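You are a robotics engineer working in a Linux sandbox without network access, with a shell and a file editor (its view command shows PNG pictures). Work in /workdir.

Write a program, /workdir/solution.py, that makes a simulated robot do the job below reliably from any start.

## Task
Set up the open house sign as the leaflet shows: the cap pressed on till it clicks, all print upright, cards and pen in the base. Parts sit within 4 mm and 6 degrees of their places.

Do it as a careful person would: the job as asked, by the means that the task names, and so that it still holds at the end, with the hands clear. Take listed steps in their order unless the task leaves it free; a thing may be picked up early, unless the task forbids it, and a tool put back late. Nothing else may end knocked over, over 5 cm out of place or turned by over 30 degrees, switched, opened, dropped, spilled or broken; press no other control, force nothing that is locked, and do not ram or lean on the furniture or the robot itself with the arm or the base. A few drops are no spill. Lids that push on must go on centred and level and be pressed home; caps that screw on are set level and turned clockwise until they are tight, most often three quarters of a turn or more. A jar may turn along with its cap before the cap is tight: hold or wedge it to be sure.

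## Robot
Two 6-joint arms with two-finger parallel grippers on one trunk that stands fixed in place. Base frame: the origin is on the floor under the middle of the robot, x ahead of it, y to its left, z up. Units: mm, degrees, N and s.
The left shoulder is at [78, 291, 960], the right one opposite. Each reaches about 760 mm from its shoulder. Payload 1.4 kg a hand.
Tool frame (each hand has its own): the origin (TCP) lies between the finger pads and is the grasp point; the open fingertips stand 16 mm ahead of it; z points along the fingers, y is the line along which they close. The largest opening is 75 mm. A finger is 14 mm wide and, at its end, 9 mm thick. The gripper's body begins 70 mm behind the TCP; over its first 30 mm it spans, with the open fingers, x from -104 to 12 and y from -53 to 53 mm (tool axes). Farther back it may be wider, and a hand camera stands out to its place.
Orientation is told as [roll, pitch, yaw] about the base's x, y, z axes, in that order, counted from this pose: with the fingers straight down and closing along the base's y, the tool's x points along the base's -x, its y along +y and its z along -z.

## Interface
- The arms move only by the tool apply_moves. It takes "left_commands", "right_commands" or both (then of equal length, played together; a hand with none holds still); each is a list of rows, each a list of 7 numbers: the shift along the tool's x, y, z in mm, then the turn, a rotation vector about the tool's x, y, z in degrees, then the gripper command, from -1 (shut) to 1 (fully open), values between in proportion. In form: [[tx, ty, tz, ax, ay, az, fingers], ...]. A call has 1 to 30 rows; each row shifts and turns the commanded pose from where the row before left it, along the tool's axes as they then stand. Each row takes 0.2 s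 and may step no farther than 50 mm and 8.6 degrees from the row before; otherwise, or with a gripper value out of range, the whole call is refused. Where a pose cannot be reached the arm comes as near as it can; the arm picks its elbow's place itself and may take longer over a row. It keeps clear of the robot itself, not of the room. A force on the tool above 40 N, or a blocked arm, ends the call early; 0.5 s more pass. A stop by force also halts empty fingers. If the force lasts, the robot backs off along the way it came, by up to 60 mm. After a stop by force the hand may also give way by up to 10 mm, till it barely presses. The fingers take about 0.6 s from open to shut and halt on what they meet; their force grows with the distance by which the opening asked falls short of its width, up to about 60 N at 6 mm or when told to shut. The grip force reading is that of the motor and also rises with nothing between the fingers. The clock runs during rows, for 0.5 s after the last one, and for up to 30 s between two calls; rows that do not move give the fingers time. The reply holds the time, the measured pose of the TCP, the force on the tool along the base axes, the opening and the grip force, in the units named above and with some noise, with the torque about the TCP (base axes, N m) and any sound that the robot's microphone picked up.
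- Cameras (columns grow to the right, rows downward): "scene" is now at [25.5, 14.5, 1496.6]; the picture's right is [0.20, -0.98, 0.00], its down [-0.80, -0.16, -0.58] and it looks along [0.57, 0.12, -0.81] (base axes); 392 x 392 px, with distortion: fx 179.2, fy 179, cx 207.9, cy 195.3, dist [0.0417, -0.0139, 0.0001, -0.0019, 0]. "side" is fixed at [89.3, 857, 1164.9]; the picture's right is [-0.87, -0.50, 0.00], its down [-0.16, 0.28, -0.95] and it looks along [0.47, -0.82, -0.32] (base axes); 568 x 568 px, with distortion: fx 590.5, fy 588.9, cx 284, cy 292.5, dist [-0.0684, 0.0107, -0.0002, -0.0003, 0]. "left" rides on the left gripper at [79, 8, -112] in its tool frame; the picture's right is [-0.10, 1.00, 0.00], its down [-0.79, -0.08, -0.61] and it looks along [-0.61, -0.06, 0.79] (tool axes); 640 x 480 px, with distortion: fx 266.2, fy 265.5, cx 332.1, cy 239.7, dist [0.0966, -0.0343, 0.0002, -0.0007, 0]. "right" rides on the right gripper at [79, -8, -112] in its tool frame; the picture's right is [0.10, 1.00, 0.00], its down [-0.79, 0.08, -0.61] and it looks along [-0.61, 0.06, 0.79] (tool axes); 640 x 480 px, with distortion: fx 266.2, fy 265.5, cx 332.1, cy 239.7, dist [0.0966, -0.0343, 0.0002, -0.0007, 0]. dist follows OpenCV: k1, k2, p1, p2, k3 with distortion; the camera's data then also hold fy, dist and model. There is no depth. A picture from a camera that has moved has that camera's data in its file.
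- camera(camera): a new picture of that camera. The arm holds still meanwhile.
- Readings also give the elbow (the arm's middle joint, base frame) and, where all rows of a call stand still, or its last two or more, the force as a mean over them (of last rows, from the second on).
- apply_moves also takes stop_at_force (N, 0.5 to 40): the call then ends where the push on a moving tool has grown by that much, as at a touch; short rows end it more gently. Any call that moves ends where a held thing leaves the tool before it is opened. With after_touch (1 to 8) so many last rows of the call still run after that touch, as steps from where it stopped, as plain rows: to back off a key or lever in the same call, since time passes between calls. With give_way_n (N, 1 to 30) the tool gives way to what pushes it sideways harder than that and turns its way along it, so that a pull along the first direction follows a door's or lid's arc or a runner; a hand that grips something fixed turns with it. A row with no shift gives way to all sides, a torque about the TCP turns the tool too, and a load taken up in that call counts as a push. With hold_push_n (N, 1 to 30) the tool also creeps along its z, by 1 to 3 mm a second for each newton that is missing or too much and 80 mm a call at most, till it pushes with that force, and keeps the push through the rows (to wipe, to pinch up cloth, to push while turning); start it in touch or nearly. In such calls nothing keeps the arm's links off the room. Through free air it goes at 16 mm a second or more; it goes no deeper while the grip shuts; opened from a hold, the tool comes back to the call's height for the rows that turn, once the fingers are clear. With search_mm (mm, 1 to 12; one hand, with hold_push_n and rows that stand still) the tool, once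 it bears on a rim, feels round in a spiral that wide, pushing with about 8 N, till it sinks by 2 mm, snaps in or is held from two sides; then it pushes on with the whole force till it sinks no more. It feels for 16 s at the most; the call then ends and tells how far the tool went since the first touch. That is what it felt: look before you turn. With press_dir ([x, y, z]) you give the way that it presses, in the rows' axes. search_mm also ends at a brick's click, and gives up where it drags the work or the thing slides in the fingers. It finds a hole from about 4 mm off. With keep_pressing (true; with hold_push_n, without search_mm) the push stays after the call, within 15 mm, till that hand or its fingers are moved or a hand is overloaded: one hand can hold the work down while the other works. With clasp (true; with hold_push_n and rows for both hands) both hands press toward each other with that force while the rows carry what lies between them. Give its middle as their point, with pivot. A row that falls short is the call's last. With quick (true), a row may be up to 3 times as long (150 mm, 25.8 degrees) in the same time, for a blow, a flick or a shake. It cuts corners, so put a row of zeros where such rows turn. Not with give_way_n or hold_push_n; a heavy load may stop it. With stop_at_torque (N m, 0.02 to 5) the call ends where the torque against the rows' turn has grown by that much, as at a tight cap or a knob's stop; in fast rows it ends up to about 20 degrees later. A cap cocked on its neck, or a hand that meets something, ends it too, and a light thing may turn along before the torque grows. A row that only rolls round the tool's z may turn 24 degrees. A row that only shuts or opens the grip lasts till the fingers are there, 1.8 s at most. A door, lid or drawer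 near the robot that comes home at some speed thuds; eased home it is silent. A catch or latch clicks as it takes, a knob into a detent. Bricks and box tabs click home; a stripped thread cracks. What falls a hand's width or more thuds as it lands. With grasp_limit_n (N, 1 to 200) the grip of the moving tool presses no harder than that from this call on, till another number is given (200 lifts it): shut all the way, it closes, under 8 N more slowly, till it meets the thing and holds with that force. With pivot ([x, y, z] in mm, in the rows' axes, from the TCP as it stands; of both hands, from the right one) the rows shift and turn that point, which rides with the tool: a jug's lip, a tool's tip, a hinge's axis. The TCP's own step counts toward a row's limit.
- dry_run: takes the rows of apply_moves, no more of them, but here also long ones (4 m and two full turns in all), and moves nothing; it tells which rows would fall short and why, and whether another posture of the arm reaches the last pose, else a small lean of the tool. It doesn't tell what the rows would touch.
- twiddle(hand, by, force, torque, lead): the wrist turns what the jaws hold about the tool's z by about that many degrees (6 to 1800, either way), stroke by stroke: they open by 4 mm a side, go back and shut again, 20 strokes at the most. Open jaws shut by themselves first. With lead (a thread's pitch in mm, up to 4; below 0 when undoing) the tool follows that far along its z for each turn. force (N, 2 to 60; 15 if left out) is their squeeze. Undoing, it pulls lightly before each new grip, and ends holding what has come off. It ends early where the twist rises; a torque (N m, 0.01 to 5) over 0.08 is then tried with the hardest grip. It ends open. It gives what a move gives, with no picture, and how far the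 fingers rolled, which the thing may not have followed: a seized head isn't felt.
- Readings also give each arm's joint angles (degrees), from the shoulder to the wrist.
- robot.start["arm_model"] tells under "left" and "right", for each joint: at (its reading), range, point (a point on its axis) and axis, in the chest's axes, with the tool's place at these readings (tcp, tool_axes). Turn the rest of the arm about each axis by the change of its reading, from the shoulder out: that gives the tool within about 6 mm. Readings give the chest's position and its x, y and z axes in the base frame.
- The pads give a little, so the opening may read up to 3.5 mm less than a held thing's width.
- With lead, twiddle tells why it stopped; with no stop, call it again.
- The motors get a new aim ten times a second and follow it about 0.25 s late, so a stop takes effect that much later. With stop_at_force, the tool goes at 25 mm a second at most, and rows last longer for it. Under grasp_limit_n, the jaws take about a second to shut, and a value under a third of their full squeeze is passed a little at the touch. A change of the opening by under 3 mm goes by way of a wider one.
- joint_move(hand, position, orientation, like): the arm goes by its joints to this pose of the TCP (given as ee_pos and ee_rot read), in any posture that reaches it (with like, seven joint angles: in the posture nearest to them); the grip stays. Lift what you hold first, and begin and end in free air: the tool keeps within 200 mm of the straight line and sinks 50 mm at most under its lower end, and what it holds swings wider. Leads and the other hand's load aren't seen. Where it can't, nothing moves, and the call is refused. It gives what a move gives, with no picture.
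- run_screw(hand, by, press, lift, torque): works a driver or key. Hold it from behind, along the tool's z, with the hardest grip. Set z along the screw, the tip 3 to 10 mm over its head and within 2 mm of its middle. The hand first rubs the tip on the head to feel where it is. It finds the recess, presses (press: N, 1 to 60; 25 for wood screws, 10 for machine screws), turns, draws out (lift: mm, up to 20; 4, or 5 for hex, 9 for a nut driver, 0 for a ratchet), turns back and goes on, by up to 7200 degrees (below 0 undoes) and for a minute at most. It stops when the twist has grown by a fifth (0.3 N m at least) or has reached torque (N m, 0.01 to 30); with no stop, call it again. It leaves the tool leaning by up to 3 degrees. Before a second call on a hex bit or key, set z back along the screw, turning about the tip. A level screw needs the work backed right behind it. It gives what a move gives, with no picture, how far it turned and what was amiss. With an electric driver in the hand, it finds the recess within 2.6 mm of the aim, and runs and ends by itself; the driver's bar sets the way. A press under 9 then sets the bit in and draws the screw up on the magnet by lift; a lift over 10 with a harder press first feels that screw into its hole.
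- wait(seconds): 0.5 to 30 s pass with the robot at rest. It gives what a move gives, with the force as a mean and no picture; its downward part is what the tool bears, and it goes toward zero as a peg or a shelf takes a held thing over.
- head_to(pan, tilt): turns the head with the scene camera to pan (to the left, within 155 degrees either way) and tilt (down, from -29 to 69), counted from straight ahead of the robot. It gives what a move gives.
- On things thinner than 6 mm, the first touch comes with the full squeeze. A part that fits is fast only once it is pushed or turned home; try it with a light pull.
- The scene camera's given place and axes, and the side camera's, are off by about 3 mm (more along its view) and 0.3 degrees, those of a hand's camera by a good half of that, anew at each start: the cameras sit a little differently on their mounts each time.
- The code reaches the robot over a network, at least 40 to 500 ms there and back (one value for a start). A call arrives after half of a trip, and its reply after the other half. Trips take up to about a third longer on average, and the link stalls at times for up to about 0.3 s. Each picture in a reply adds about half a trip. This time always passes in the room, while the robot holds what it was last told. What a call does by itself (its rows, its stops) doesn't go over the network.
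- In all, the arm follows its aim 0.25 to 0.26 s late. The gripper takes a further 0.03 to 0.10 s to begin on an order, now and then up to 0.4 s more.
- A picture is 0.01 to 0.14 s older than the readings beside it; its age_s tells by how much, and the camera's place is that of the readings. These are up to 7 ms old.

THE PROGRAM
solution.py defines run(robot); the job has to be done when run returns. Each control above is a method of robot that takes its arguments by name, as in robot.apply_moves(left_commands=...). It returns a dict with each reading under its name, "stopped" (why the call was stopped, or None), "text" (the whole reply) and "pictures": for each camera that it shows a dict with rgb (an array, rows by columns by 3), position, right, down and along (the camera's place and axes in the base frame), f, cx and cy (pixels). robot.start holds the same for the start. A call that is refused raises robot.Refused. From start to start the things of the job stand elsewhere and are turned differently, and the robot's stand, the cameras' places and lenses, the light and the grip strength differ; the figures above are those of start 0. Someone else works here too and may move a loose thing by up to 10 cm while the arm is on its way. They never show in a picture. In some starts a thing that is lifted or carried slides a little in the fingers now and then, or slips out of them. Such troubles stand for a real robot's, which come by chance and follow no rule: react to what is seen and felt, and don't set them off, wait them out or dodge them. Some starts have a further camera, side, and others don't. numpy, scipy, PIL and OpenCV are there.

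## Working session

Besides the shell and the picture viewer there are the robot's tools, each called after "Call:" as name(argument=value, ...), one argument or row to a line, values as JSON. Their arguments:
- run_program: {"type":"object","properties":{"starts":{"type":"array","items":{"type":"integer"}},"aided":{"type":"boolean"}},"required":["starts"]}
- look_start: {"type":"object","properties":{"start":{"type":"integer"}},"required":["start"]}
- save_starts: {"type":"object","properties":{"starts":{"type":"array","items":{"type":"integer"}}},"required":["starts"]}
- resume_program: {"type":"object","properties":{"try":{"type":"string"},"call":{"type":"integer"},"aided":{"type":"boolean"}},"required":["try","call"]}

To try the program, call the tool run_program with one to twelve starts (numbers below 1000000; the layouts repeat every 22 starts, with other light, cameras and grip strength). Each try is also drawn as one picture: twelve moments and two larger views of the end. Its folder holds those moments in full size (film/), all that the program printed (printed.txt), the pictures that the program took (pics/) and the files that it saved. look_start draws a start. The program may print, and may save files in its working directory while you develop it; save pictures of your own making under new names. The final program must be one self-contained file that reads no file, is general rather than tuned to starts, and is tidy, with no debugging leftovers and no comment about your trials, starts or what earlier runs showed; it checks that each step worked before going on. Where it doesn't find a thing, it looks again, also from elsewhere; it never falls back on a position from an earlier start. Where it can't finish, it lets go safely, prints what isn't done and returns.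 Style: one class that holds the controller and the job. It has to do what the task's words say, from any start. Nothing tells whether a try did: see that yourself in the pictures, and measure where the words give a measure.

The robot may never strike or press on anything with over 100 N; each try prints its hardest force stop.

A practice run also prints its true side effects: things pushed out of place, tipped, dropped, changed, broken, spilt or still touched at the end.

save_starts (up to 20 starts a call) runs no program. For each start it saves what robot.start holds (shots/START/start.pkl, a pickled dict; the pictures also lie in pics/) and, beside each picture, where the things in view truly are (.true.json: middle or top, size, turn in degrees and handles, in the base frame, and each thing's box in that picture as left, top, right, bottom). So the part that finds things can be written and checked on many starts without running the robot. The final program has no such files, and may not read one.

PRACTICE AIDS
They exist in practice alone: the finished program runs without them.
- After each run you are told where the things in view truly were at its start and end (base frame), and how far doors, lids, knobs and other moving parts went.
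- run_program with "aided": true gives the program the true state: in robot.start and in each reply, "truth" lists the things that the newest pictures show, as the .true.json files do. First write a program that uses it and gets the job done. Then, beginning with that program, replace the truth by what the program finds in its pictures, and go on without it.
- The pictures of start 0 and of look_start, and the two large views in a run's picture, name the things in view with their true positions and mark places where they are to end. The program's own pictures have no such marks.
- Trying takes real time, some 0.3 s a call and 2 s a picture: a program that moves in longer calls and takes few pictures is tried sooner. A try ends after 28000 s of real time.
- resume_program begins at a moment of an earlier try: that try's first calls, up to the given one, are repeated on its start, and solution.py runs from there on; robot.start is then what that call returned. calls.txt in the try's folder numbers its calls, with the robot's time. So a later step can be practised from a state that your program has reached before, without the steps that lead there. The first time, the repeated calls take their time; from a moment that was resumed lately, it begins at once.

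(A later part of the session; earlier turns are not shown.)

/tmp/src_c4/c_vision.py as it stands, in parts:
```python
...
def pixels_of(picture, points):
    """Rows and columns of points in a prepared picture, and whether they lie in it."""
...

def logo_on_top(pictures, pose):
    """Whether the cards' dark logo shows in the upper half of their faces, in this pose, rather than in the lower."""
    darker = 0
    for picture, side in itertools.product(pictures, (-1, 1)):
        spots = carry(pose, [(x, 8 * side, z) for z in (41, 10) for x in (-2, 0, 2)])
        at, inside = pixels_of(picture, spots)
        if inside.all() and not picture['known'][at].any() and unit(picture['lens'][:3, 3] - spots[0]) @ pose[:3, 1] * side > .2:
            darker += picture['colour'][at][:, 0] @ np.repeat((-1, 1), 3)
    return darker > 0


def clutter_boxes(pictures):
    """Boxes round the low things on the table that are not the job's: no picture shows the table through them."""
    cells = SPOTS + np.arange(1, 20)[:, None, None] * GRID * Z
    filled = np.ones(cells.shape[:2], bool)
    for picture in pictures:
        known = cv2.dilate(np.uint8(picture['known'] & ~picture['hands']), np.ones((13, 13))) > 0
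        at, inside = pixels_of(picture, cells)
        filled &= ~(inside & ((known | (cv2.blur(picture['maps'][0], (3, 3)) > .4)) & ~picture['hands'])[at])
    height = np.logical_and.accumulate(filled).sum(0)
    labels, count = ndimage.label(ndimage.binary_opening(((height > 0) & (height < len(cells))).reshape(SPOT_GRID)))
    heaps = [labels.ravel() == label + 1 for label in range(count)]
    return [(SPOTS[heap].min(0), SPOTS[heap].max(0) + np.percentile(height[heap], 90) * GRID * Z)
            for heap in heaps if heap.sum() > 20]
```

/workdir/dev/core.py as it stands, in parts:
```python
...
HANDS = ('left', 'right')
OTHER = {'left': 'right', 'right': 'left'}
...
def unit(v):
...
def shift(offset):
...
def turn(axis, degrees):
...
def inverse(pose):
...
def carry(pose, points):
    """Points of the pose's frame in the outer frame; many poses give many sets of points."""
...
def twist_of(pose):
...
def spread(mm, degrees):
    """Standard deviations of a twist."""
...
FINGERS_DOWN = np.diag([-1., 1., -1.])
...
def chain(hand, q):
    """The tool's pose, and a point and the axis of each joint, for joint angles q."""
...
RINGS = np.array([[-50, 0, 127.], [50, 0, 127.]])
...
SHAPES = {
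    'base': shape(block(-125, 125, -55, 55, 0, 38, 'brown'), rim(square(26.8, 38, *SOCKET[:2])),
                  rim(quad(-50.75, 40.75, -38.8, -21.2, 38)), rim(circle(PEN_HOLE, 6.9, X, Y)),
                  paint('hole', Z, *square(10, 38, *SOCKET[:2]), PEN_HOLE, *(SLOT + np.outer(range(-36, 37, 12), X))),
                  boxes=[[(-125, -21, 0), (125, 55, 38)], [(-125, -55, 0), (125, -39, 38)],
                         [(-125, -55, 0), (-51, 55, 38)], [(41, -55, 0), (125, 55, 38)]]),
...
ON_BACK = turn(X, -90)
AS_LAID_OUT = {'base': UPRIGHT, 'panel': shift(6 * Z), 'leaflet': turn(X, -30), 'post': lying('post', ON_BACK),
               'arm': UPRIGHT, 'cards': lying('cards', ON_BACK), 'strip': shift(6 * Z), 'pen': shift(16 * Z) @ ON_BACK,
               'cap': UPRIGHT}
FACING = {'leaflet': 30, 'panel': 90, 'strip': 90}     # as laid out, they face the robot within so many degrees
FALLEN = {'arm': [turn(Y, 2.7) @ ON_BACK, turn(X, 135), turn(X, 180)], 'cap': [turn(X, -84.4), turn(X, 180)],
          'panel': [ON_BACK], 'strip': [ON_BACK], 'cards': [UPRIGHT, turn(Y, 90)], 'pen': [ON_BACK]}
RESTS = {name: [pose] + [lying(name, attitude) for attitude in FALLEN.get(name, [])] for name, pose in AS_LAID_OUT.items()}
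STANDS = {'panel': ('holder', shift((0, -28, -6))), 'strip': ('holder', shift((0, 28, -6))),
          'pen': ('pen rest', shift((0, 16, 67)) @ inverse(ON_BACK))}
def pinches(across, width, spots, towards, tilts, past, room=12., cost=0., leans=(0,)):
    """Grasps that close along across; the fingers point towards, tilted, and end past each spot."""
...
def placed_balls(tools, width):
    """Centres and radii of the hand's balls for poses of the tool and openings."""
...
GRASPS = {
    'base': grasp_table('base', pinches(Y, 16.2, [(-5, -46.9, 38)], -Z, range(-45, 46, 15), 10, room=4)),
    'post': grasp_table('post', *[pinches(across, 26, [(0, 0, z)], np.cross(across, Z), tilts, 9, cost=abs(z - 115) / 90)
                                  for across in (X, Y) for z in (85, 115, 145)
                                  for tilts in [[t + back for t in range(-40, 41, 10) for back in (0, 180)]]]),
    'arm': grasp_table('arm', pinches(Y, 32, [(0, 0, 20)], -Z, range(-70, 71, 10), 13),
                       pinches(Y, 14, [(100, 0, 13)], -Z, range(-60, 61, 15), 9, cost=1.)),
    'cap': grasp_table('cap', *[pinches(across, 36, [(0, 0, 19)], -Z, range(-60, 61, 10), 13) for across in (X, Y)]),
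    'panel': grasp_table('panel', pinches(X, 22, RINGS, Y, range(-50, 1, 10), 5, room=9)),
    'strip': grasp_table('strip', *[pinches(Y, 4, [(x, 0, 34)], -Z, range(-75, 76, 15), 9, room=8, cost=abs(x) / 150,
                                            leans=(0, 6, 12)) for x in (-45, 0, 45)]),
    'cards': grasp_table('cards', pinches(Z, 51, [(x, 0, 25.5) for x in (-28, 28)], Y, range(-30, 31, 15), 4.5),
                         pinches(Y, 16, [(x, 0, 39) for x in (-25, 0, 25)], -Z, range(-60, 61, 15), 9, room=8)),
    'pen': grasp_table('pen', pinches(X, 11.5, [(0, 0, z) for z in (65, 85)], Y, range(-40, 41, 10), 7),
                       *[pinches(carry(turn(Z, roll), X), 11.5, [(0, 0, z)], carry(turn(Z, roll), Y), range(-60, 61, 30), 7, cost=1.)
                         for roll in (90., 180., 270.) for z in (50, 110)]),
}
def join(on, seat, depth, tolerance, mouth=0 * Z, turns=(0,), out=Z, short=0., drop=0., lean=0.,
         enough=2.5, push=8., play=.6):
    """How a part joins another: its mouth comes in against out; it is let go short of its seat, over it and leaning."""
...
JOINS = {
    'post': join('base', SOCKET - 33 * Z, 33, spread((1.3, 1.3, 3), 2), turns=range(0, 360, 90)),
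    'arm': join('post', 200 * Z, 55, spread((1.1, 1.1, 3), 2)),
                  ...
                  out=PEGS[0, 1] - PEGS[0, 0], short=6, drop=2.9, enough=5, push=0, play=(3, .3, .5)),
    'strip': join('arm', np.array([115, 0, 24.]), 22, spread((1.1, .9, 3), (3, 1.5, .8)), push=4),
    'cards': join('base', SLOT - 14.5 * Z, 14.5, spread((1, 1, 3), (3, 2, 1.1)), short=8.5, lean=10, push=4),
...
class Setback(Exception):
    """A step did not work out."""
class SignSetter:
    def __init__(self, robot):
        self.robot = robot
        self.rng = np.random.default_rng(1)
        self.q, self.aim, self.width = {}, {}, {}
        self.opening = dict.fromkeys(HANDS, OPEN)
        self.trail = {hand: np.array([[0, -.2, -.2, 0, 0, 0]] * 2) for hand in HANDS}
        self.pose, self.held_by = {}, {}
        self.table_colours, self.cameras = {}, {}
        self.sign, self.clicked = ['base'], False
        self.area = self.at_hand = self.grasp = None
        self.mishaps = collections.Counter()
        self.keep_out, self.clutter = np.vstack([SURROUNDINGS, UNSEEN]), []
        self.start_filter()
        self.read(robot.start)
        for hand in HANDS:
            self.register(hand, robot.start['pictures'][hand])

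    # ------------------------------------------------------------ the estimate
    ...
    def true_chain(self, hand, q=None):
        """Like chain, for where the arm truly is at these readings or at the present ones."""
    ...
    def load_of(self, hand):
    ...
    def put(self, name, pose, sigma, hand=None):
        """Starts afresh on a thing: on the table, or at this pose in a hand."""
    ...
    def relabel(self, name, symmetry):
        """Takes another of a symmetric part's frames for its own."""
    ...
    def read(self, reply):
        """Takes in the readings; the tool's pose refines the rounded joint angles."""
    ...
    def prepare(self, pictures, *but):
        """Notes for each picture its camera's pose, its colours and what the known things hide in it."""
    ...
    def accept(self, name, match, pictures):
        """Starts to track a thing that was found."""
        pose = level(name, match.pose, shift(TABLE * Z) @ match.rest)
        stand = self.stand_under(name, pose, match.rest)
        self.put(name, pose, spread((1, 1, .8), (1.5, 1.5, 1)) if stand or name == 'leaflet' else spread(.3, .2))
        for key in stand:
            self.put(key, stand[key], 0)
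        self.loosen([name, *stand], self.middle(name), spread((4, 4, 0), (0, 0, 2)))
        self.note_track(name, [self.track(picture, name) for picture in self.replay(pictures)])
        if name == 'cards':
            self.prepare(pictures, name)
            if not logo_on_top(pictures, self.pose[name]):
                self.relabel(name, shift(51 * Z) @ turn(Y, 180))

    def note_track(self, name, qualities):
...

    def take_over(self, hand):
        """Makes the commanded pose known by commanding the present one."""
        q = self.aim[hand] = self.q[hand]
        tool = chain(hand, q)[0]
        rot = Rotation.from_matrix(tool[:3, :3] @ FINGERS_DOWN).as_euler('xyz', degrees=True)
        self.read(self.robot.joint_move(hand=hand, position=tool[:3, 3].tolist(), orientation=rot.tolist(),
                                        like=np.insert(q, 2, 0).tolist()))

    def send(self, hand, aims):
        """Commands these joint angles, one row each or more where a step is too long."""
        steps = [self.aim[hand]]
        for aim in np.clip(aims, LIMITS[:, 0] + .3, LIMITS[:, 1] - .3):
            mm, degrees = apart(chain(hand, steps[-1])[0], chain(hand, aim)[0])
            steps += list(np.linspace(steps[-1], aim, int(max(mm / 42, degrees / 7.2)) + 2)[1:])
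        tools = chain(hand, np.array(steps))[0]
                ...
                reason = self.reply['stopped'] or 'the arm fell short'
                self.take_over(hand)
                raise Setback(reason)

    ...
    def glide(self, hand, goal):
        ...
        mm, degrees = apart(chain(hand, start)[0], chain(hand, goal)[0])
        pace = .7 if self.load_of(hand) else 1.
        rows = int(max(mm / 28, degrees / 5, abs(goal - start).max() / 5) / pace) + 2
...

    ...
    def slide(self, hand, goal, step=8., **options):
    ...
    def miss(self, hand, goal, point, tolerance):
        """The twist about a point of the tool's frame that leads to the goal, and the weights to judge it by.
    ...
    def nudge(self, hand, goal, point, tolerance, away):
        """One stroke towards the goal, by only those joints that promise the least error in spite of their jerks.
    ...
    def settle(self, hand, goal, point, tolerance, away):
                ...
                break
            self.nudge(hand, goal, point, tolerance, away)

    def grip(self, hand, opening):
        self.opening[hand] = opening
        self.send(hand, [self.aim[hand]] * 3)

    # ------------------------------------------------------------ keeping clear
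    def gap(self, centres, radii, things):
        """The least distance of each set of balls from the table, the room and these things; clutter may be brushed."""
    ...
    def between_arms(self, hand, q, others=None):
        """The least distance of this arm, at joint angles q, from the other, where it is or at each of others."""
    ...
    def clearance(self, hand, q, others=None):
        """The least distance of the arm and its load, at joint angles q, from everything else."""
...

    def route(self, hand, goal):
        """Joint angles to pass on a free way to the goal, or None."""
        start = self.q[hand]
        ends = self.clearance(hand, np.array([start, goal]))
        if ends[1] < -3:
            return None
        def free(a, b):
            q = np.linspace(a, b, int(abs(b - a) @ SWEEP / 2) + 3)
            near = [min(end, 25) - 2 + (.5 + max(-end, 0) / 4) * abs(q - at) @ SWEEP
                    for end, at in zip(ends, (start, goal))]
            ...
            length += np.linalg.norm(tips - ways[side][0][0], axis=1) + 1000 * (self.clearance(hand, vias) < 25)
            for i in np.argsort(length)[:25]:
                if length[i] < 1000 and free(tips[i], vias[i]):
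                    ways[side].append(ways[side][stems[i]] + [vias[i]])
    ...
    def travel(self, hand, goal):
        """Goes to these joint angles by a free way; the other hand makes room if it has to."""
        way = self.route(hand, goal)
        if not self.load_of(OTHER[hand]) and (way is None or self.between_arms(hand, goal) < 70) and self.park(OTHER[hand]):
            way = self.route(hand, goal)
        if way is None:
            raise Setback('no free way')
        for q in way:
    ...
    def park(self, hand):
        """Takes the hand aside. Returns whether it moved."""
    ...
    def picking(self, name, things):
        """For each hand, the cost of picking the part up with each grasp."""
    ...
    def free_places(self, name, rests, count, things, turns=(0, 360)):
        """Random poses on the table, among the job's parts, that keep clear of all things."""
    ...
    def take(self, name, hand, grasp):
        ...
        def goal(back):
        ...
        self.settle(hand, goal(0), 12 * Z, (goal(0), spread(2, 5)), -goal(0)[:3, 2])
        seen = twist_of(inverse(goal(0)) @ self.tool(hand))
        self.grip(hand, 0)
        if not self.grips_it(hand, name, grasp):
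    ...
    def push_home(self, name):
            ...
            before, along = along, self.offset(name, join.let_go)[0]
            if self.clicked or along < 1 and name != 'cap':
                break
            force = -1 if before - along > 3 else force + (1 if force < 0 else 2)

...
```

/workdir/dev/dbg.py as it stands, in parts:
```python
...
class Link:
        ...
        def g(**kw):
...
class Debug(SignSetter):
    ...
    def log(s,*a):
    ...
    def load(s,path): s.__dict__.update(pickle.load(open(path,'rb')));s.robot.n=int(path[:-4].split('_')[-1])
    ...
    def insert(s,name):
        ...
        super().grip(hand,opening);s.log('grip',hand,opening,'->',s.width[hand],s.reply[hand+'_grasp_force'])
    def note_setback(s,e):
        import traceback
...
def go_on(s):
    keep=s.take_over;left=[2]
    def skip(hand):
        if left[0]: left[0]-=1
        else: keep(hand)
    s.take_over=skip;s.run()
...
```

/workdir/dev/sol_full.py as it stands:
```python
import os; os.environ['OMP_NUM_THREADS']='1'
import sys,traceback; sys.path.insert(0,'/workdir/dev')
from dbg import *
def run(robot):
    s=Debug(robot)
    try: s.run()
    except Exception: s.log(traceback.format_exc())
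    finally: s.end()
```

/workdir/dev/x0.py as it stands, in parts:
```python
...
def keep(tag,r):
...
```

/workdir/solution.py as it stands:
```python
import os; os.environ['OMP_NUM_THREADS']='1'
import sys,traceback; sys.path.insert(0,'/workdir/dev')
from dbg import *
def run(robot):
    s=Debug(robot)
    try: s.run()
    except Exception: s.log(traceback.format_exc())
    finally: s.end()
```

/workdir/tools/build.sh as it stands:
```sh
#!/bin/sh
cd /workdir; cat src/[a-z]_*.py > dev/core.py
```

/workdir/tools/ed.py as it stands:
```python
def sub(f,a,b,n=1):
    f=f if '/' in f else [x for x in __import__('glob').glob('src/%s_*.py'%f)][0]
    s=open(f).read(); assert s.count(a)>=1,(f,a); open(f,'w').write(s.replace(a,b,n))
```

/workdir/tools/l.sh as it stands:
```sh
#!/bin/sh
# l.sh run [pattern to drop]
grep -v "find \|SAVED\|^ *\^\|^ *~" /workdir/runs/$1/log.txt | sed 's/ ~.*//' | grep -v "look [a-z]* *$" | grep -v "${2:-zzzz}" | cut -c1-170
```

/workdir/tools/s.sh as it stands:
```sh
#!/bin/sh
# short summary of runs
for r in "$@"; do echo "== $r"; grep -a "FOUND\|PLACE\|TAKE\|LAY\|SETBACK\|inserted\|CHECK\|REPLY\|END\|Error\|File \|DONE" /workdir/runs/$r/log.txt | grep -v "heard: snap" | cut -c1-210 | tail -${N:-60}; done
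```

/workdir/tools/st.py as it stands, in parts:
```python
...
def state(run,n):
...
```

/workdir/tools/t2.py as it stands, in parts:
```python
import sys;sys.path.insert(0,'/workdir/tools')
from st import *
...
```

View /workdir/view/a.png

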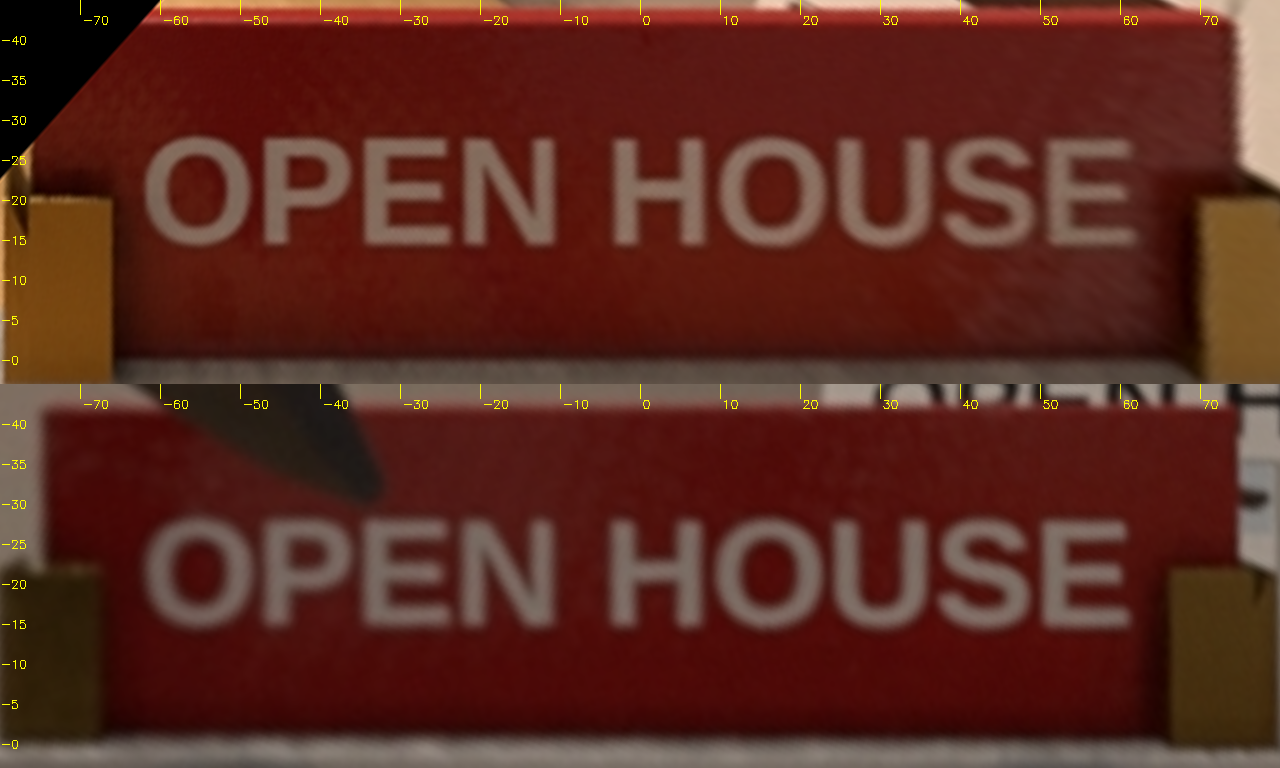

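```bash
cd /workdir; python3 - <<'E'
import json,glob,collections
c=collections.Counter()
for f in glob.glob('shots/*/pics/000_scene.true.json'):
    d=json.load(open(f));d=d if isinstance(d,list) else d.get('things',d)
    for t in d:
        if 'sign' in t['name'] or t['name'] in('open house strip','business card pack','post cap','pen'): c[t['name'],t['tilt']]+=1
print(c)
E
python3 - <<'E'
import sys;sys.path.insert(0,'/workdir/tools')
from ed import sub
s=open('src/c_vision.py').read()
i=s.index('def logo_on_top');j=s.index('def clutter_boxes')
s=s[:i]+'''def print_upright(pictures, model, pose, marks):
    """Whether both faces, in this pose, are darker at the marks (from the face's middle) than opposite to them."""
    darker, marks = 0, np.array(marks)
    for picture, side in itertools.product(pictures, (-1, 1)):
        face = np.c_[-side * marks[:, 0], np.zeros(len(marks)), marks[:, 1]]
        spots = carry(pose, model.centre + side * model.boxes[0, 1, 1] * Y + np.vstack([face, -face]))
        at, inside = pixels_of(picture, spots)
        sight = picture['lens'][:3, 3] - spots[0]
        if inside.all() and not picture['known'][at].any() and unit(sight) @ pose[:3, 1] * side > .2:
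            darker += picture['colour'][at][:, 0] @ np.repeat((-1, 1), len(marks)) / (sight @ sight)
    return darker > 0


'''+s[j:]
open('src/c_vision.py','w').write(s)
sub('e','''        if name == 'cards':
            self.prepare(pictures, name)
            if not logo_on_top(pictures, self.pose[name]):
                self.relabel(name, shift(51 * Z) @ turn(Y, 180))
''','''        if name in DARK_MARKS and not stand:
            self.prepare(pictures, name)
            if not print_upright(pictures, SHAPES[name], self.pose[name], DARK_MARKS[name]):
                self.relabel(name, shift(2 * SHAPES[name].centre) @ turn(Y, 180))
''')
sub('d','''STANDS = {''','''DARK_MARKS = {'cards': [(-2, 15.5), (0, 15.5), (2, 15.5)], 'strip': [(-7, -4), (-7, 0), (-7, 4)]}   # logo, gap between words
STANDS = {''')
sub('d',"""spread((1.1, .9, 3), (3, 1.5, .8)), push=4)""","""spread((1.1, .9, 3), (3, 1.5, .8)), enough=9, push=4)""")
sub('d',"""turns=range(0, 360, 90)),""","""turns=range(0, 360, 90), enough=5),""")
sub('g',"""            if self.clicked or along < 1 and name != 'cap':
                break
            force = -1 if before - along > 3 else force + (1 if force < 0 else 2)""","""            stuck = before - along < 3
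            if self.clicked or name != 'cap' and along < (join.enough - 1 if stuck else 1):
                break
            force = force + (1 if force < 0 else 2) if stuck else -1""")
sub('e','''    def take_over(self, hand):
        """Makes the commanded pose known by commanding the present one."""
        q = self.aim[hand] = self.q[hand]
        tool = chain(hand, q)[0]
        rot = Rotation.from_matrix(tool[:3, :3] @ FINGERS_DOWN).as_euler('xyz', degrees=True)
        self.read(self.robot.joint_move(hand=hand, position=tool[:3, 3].tolist(), orientation=rot.tolist(),
                                        like=np.insert(q, 2, 0).tolist()))
''','''    def take_over(self):
        """Makes the commanded poses known by commanding the present ones."""
        for hand in HANDS:
            q = self.aim[hand] = self.q[hand]
            tool = chain(hand, q)[0]
            rot = Rotation.from_matrix(tool[:3, :3] @ FINGERS_DOWN).as_euler('xyz', degrees=True)
            with contextlib.suppress(self.robot.Refused):
                self.read(self.robot.joint_move(hand=hand, position=tool[:3, 3].tolist(), orientation=rot.tolist(),
                                                like=np.insert(q, 2, 0).tolist()))
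''')
sub('e',"self.take_over(hand)\n","self.take_over()\n")
sub('h',"""        for hand in HANDS:
            self.take_over(hand)
""","""        self.take_over()
""")
sub('e','''                break
            self.nudge(hand, goal, point, tolerance, away)
''','''                return
            self.nudge(hand, goal, point, tolerance, away)
        if np.linalg.norm(self.miss(hand, goal, point, tolerance)[0]) > 4.5:
            self.take_over()
            raise Setback('the hand does not get there')
''')
sub('e',"pace = .7 if self.load_of(hand) else 1.","pace = {None: 1., 'base': .45}.get(self.load_of(hand), .7)")
sub('dev/dbg.py',"""keep=s.take_over;left=[2]
    def skip(hand):
        if left[0]: left[0]-=1
        else: keep(hand)""","""keep=s.take_over;left=[1]
    def skip():
        if left[0]: left[0]-=1
        else: keep()""")
E
grep -a "in hand" runs/02[345]*/log.txt | grep "width 15" | cut -c1-150
```

```text
Counter({('sign base', 0): 40, ('sign post', 90): 40, ('sign arm', 0): 40, ('sign panel', 0): 40, ('open house strip', 0): 40, ('business card pack', 90): 40, ('pen', 90): 40, ('post cap', 0): 40})
runs/023_start8/log.txt:[32] in hand [-1.2  0.4  0.1  2.3  0.8  0.1] width 15.7 lag [-0.2 -4.5 -1.8  1.9 -1.9 -0.5]
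runs/023_start8/log.txt:[62] in hand [-0.2  0.4 -0.8  1.3 -0.3 -0.3] width 15.8 lag [ 0.4 -4.3 -2.7  2.  -1.7 -0.8]
runs/023_start8/log.txt:[79] in hand [ 0.9  1.  -1.9 -0.   0.1  0.1] width 15.8 lag [ 0.4 -4.  -2.3 -0.5  0.5  0.5]
runs/023_start8/log.txt:[147] in hand [ 0.5  0.7  1.  -0.3 -0.4  0.1] width 15.7 lag [ 0.4 -4.  -2.8 -0.4  0.8  0.1]
runs/024_start8/log.txt:[33] in hand [-0.2  0.3 -0.8  1.3 -0.3 -0.2] width 15.7 lag [ 0.1 -4.3 -2.2  2.  -1.6 -0.6]
runs/024_start8/log.txt:[50] in hand [-0.   0.6 -1.1 -0.7  0.4  0.3] width 15.8 lag [ 0.3 -4.2 -3.  -0.8 -1.  -0.5]
runs/024_start8/log.txt:[319] in hand [-1.   0.  -0.9  0.6  0.1 -0.9] width 15.2 lag [ 0.5  1.3 -0.9 -1.3 -0.9  0.6]
runs/025_start0/log.txt:[35] in hand [ 0.5  0.   0.4 -0.1  0.2 -0. ] width 15.8 lag [ 0.3 -5.2 -2.9 -1.8 -1.9 -0.4]
runs/025_start6/log.txt:[36] in hand [-2.1 -0.3  0.1 -0.7  0.2  0.9] width 15.9 lag [ 0.4 -5.9 -2.2 -2.9 -1.7  1. ]
runs/025_start6/log.txt:[352] in hand [ 1.  -0.2  0.8 -0.4  0.5  0.6] width 15.1 lag [ 0.3  1.2 -0.1 -0.8  1.3  0.5]
```

```bash
cd /workdir; python3 - <<'E'
import sys;sys.path.insert(0,'/workdir/tools')
from ed import sub
sub('d',"'cap': [turn(X, -84.4), turn(X, 180)],","'cap': [turn(X, -84.4), turn(X, -125.9)],")
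sub('d',"'panel': [ON_BACK], 'strip'","'panel': [turn(X, -89.1)], 'strip'")
sub('d',"""pinches(Y, 14, [(100, 0, 13)], -Z, range(-60, 61, 15), 9, cost=1.)),""","""pinches(Y, 14, [(100, 0, 13)], -Z, range(-60, 61, 15), 9, cost=1.),
                       pinches(Z, 23.7, [(115, 0, 12)], Y, range(-45, 46, 15), 5, cost=3.),
                       pinches(Y, 14, [(115, 0, 11)], Z, range(-45, 46, 15), 5, cost=3.)),""")
sub('d',"""for across in (X, Y)]),
    'panel'""","""for across in (X, Y)],
                       pinches(X, 36, [(0, 0, 19)], Y, range(-15, 31, 15), 9, cost=3.)),
    'panel'""")
sub('d',"range(-50, 1, 10), 5, room=9)),","range(-50, 1, 10), 5, room=9),\n                         pinches(X, 22, RINGS, Y, (-30, -15, 0), 2, room=9, cost=3.)),")
sub('d',"for x in (-45, 0, 45)]),","for x in (-45, 0, 45)],\n                         pinches(Z, 42, [(x, 0, 21) for x in (-40, 40)], Y, (-20, 0, 20), 0, cost=3.)),")
sub('d',"""range(-40, 41, 10), 7),
""","""range(-40, 41, 10), 7),
                       pinches(X, 11.5, [(0, 0, 75)], Y, range(-30, 31, 15), 3, cost=3.),
""")
sub('e',"""        self.put(name, pose, spread((1, 1, .8), (1.5, 1.5, 1)) if stand or name == 'leaflet' else spread(.3, .2))""",
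"""        steady = match.rest is AS_LAID_OUT[name] and not stand and name != 'leaflet'
        self.put(name, pose, spread(.3, .2) if steady else spread((1, 1, .8), (1.5, 1.5, 1)))""")
sub('g',"""        seen = twist_of(inverse(goal(0)) @ self.tool(hand))
""","""        if self.gap(*placed_balls(goal(0), self.opening[hand]), {}) < 3:     # the fingertips feel for the table
            self.slide(hand, shift(-5 * Z) @ self.tool(hand), 2, learn=False)
        seen = twist_of(inverse(goal(0)) @ self.tool(hand))
""")
sub('e','''    def route(self, hand, goal):
        """Joint angles to pass on a free way to the goal, or None."""
        start = self.q[hand]
        ends = self.clearance(hand, np.array([start, goal]))
''','''    def inland(self, hand, q):
        """How far the hand's load, at joint angles q, is from the border of the usable table."""
        load = self.load_of(hand)
        centre = carry(self.true_chain(hand, q)[0] @ self.pose[load], SHAPES[load].centre)[..., :2]
        return np.minimum(centre - self.area[0], self.area[1] - centre).min(-1)

    def route(self, hand, goal, over_table=False):
        """Joint angles to pass on a free way to the goal, or None. If asked, the load stays over the table."""
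        start = self.q[hand]
        ends = self.clearance(hand, np.array([start, goal]))
''')
sub('e',"""            near = [min(end, 25)""","""            if over_table and self.inland(hand, q).min() < min(*self.inland(hand, np.array([start, goal])), 50) - 15:
                return False
            near = [min(end, 25)""")
sub('e',"""            for i in np.argsort(length)[:25]:
""","""            if over_table:
                length += 1000 * (self.inland(hand, vias) < 35)
            for i in np.argsort(length)[:25]:
""")
sub('e','''        way = self.route(hand, goal)
        if not self.load_of(OTHER[hand]) and (way is None or self.between_arms(hand, goal) < 70) and self.park(OTHER[hand]):
            way = self.route(hand, goal)
        if way is None:
''','''        loaded = hand in self.held_by.values()
        way = self.route(hand, goal, loaded)
        if not self.load_of(OTHER[hand]) and (way is None or self.between_arms(hand, goal) < 70) and self.park(OTHER[hand]):
            way = self.route(hand, goal, loaded)
        way = way or self.route(hand, goal)
        if way is None:
''')
sub('dev/dbg.py',"    def note_setback(s,e):","""    def route(s,hand,goal,over=False):
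        t=time.time();w=super().route(hand,goal,over)
        if w is None or time.time()-t>2: s.log('route',hand,over,w and len(w),'%.1fs'%(time.time()-t))
        return w
    def note_setback(s,e):""")
E
sh tools/build.sh; cat > tools/t2.py <<'E'
import sys;sys.path.insert(0,'/workdir/tools')
from st import *
s=state('025_start6',84 if 0 else 375)
print({n:len(g.grip) for n,g in GRASPS.items()})
for name in ['arm','cap','panel','strip','cards','pen']:
    for k,rest in enumerate(RESTS[name][1:]):
        things={key:v for key,v in s.things().items() if key!=name}
        s.pose.pop(name,None)
        P=s.free_places(name,[rest],12,things);ok=[]
        for p in P:
            c=s.picking(name,dict(things,**{name:p}));ok.append(min(v.min() for v in c.values()))
        print(name,k,np.round(ok,0))
        s=state('025_start6',375)
E
python3 tools/t2.py
```

```text
{'base': 10, 'post': 184, 'arm': 53, 'cap': 60, 'panel': 36, 'strip': 180, 'cards': 74, 'pen': 100}
arm 0 [4. 4. 4. 4. 4. 4. 4. 4. 4. 4. 4. 4.]
arm 1 [ 4.  4.  5. inf  4. inf  4. inf  4.  4. inf  4.]
arm 2 [4. 4. 4. 4. 4. 4. 4. 4. 4. 4. 4. 4.]
cap 0 [4. 1. 4. 4. 2. 4. 3. 1. 4. 6. 2. 4.]
cap 1 [ 5.  4. inf  5.  4.  4.  5.  4. inf  4. inf  4.]
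panel 0 [inf inf  5.  5.  5.  7.  5.  5. inf  7.]
strip 0 [ 6.  6.  6.  6.  6.  6.  6.  6. inf  6.  7.  7.]
cards 0 [1. 1. 1. 1. 1. 1. 1. 1. 1. 1. 1. 1.]
cards 1 [ 2. inf  2.  1.  1.  1.  1.  1. inf  1.  1.  1.]
pen 0 [ 6.  6.  6.  7.  6. inf inf  6.  7.  7. inf  7.]
```

```bash
cd /workdir; cp dev/sol_full.py solution.py
```

```text
(no output)
```

Call:
run_program(
  starts=[5,9],
  aided=true,
)

```text
start 5: the program ran to its end; ended at 820 s after 266 calls; force stops 0; side effects: none; picture: runs/026_start5/film.png
truly, at the start (base frame, mm): sign base middle [571.0, 182.0, 759.0], turned -149.0 degrees; sign post middle [546.0, 327.0, 753.0], turned -92.0 degrees; sign arm middle [373.0, 256.0, 763.0], turned -92.0 degrees; sign panel middle [638.0, -96.0, 815.0], turned -73.0 degrees; open house strip middle [585.0, -113.0, 767.0], turned -73.0 degrees; business card pack middle [481.0, -3.0, 748.0], turned -63.0 degrees; pen middle [389.0, -187.0, 756.0], turned -117.0 degrees; post cap middle [420.0, 458.0, 758.0], turned -74.0 degrees; pen rest middle [389.0, -187.0, 747.0], turned -117.0 degrees
truly, at the end (base frame, mm): sign base middle [629.0, 159.0, 759.0], turned -95.0 degrees; sign post middle [546.0, 327.0, 753.0], turned -92.0 degrees; sign arm middle [373.0, 256.0, 763.0], turned -92.0 degrees; sign panel middle [638.0, -96.0, 815.0], turned -73.0 degrees; open house strip middle [585.0, -113.0, 767.0], turned -73.0 degrees; business card pack middle [481.0, -3.0, 748.0], turned -63.0 degrees; pen middle [389.0, -187.0, 756.0], turned -117.0 degrees; post cap middle [420.0, 458.0, 758.0], turned -74.0 degrees; silk gladiolus middle [524.0, 625.0, 776.0], turned -90.0 degrees; stem rest middle [516.0, 700.0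, 759.0], turned -90.0 degrees; silk gladiolus middle [524.0, 700.0, 776.0], turned -90.0 degrees
Setback with the base: no way to bring it to its place.
Setback with the base: no way to bring it to its place.
Setback with the base: no way to bring it to its place.
Setback with the base: no way to bring it to its place.
Setback with the base: the arm fell short.
Setback with the base: it is not where it was.
Setback with the base: no way to bring it to its place.
Setback with the base: no way to bring it to its place.
Setback with the base: no way to bring it to its place.
Setback with the base: no way to bring it to its place.
Setback with the base: no way to bring it to its place.
Setback with the base: no way to bring it to its place.
Setback with the base: no way to bring it to its place.
Setback with the base: no way to bring it to its place.
Setback with the base: no way to bring it to its place.
Setback with the base: no way to bring it to its place.
Not in place: post, arm, cap, panel, strip, cards, pen.

start 9: the program ran to its end; ended at 1658 s after 662 calls; force stops 0; side effects: sign holder tipped; sign holder is still touched; picture: runs/026_start9/film.png
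truly, at the start (base frame, mm): sign base middle [506.0, 53.0, 759.0], turned 111.0 degrees; sign post middle [598.0, 226.0, 753.0], turned -91.0 degrees; sign arm middle [545.0, 308.0, 763.0], turned 11.0 degrees; sign panel middle [662.0, -213.0, 815.0], turned -90.0 degrees; open house strip middle [606.0, -212.0, 767.0], turned -90.0 degrees; business card pack middle [466.0, -186.0, 748.0], turned -108.0 degrees; pen middle [502.0, -300.0, 756.0], turned -77.0 degrees; post cap middle [444.0, 430.0, 758.0], turned 164.0 degrees; pen rest middle [502.0, -300.0, 747.0], turned -77.0 degrees; slotted holder middle [634.0, -212.0, 749.0], turned -90.0 degrees
truly, at the end (base frame, mm): sign base middle [480.0, 118.0, 759.0], turned -32.0 degrees; sign post middle [417.0, 183.0, 873.0], turned -122.0 degrees; sign arm middle [485.0, 134.0, 966.0], turned -32.0 degrees; sign panel middle [509.0, 115.0, 893.0], turned -32.0 degrees; open house strip middle [516.0, 122.0, 987.0], turned -32.0 degrees; business card pack middle [460.0, 95.0, 789.0], turned -32.0 degrees; pen middle [549.0, 39.0, 812.0], turned 47.0 degrees; post cap middle [418.0, 182.0, 1002.0], turned 149.0 degrees; silk gladiolus middle [574.0, 525.0, 776.0], turned -90.0 degrees; stem rest middle [566.0, 600.0, 759.0], turned -90.0 degrees; silk gladiolus middle [574.0, 600.0, 776.0], turned -90.0 degrees; pen rest middle [502.0, -301.0, 747.0], turned -77.0 degrees; silk gladiolus middle [574.0, 675.0, 776.0], turned -90.0 degrees
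truly, parts that move: chandelier switch turns from -24 (shut) to 24 (open) degrees: 24 at the start, 24 to 24 on the way, 24 at the end
Setback with the base: stopped in row 23 (right hand): the arm was blocked; the commanded pose is now the measured one.
Setback with the base: stopped in row 7 (right hand): the held thing left the tool; the commanded pose is now the measured one.
Setback with the strip: its place is not to be seen.
Setback with the pen: it does not go in.
The sign is set up.
```

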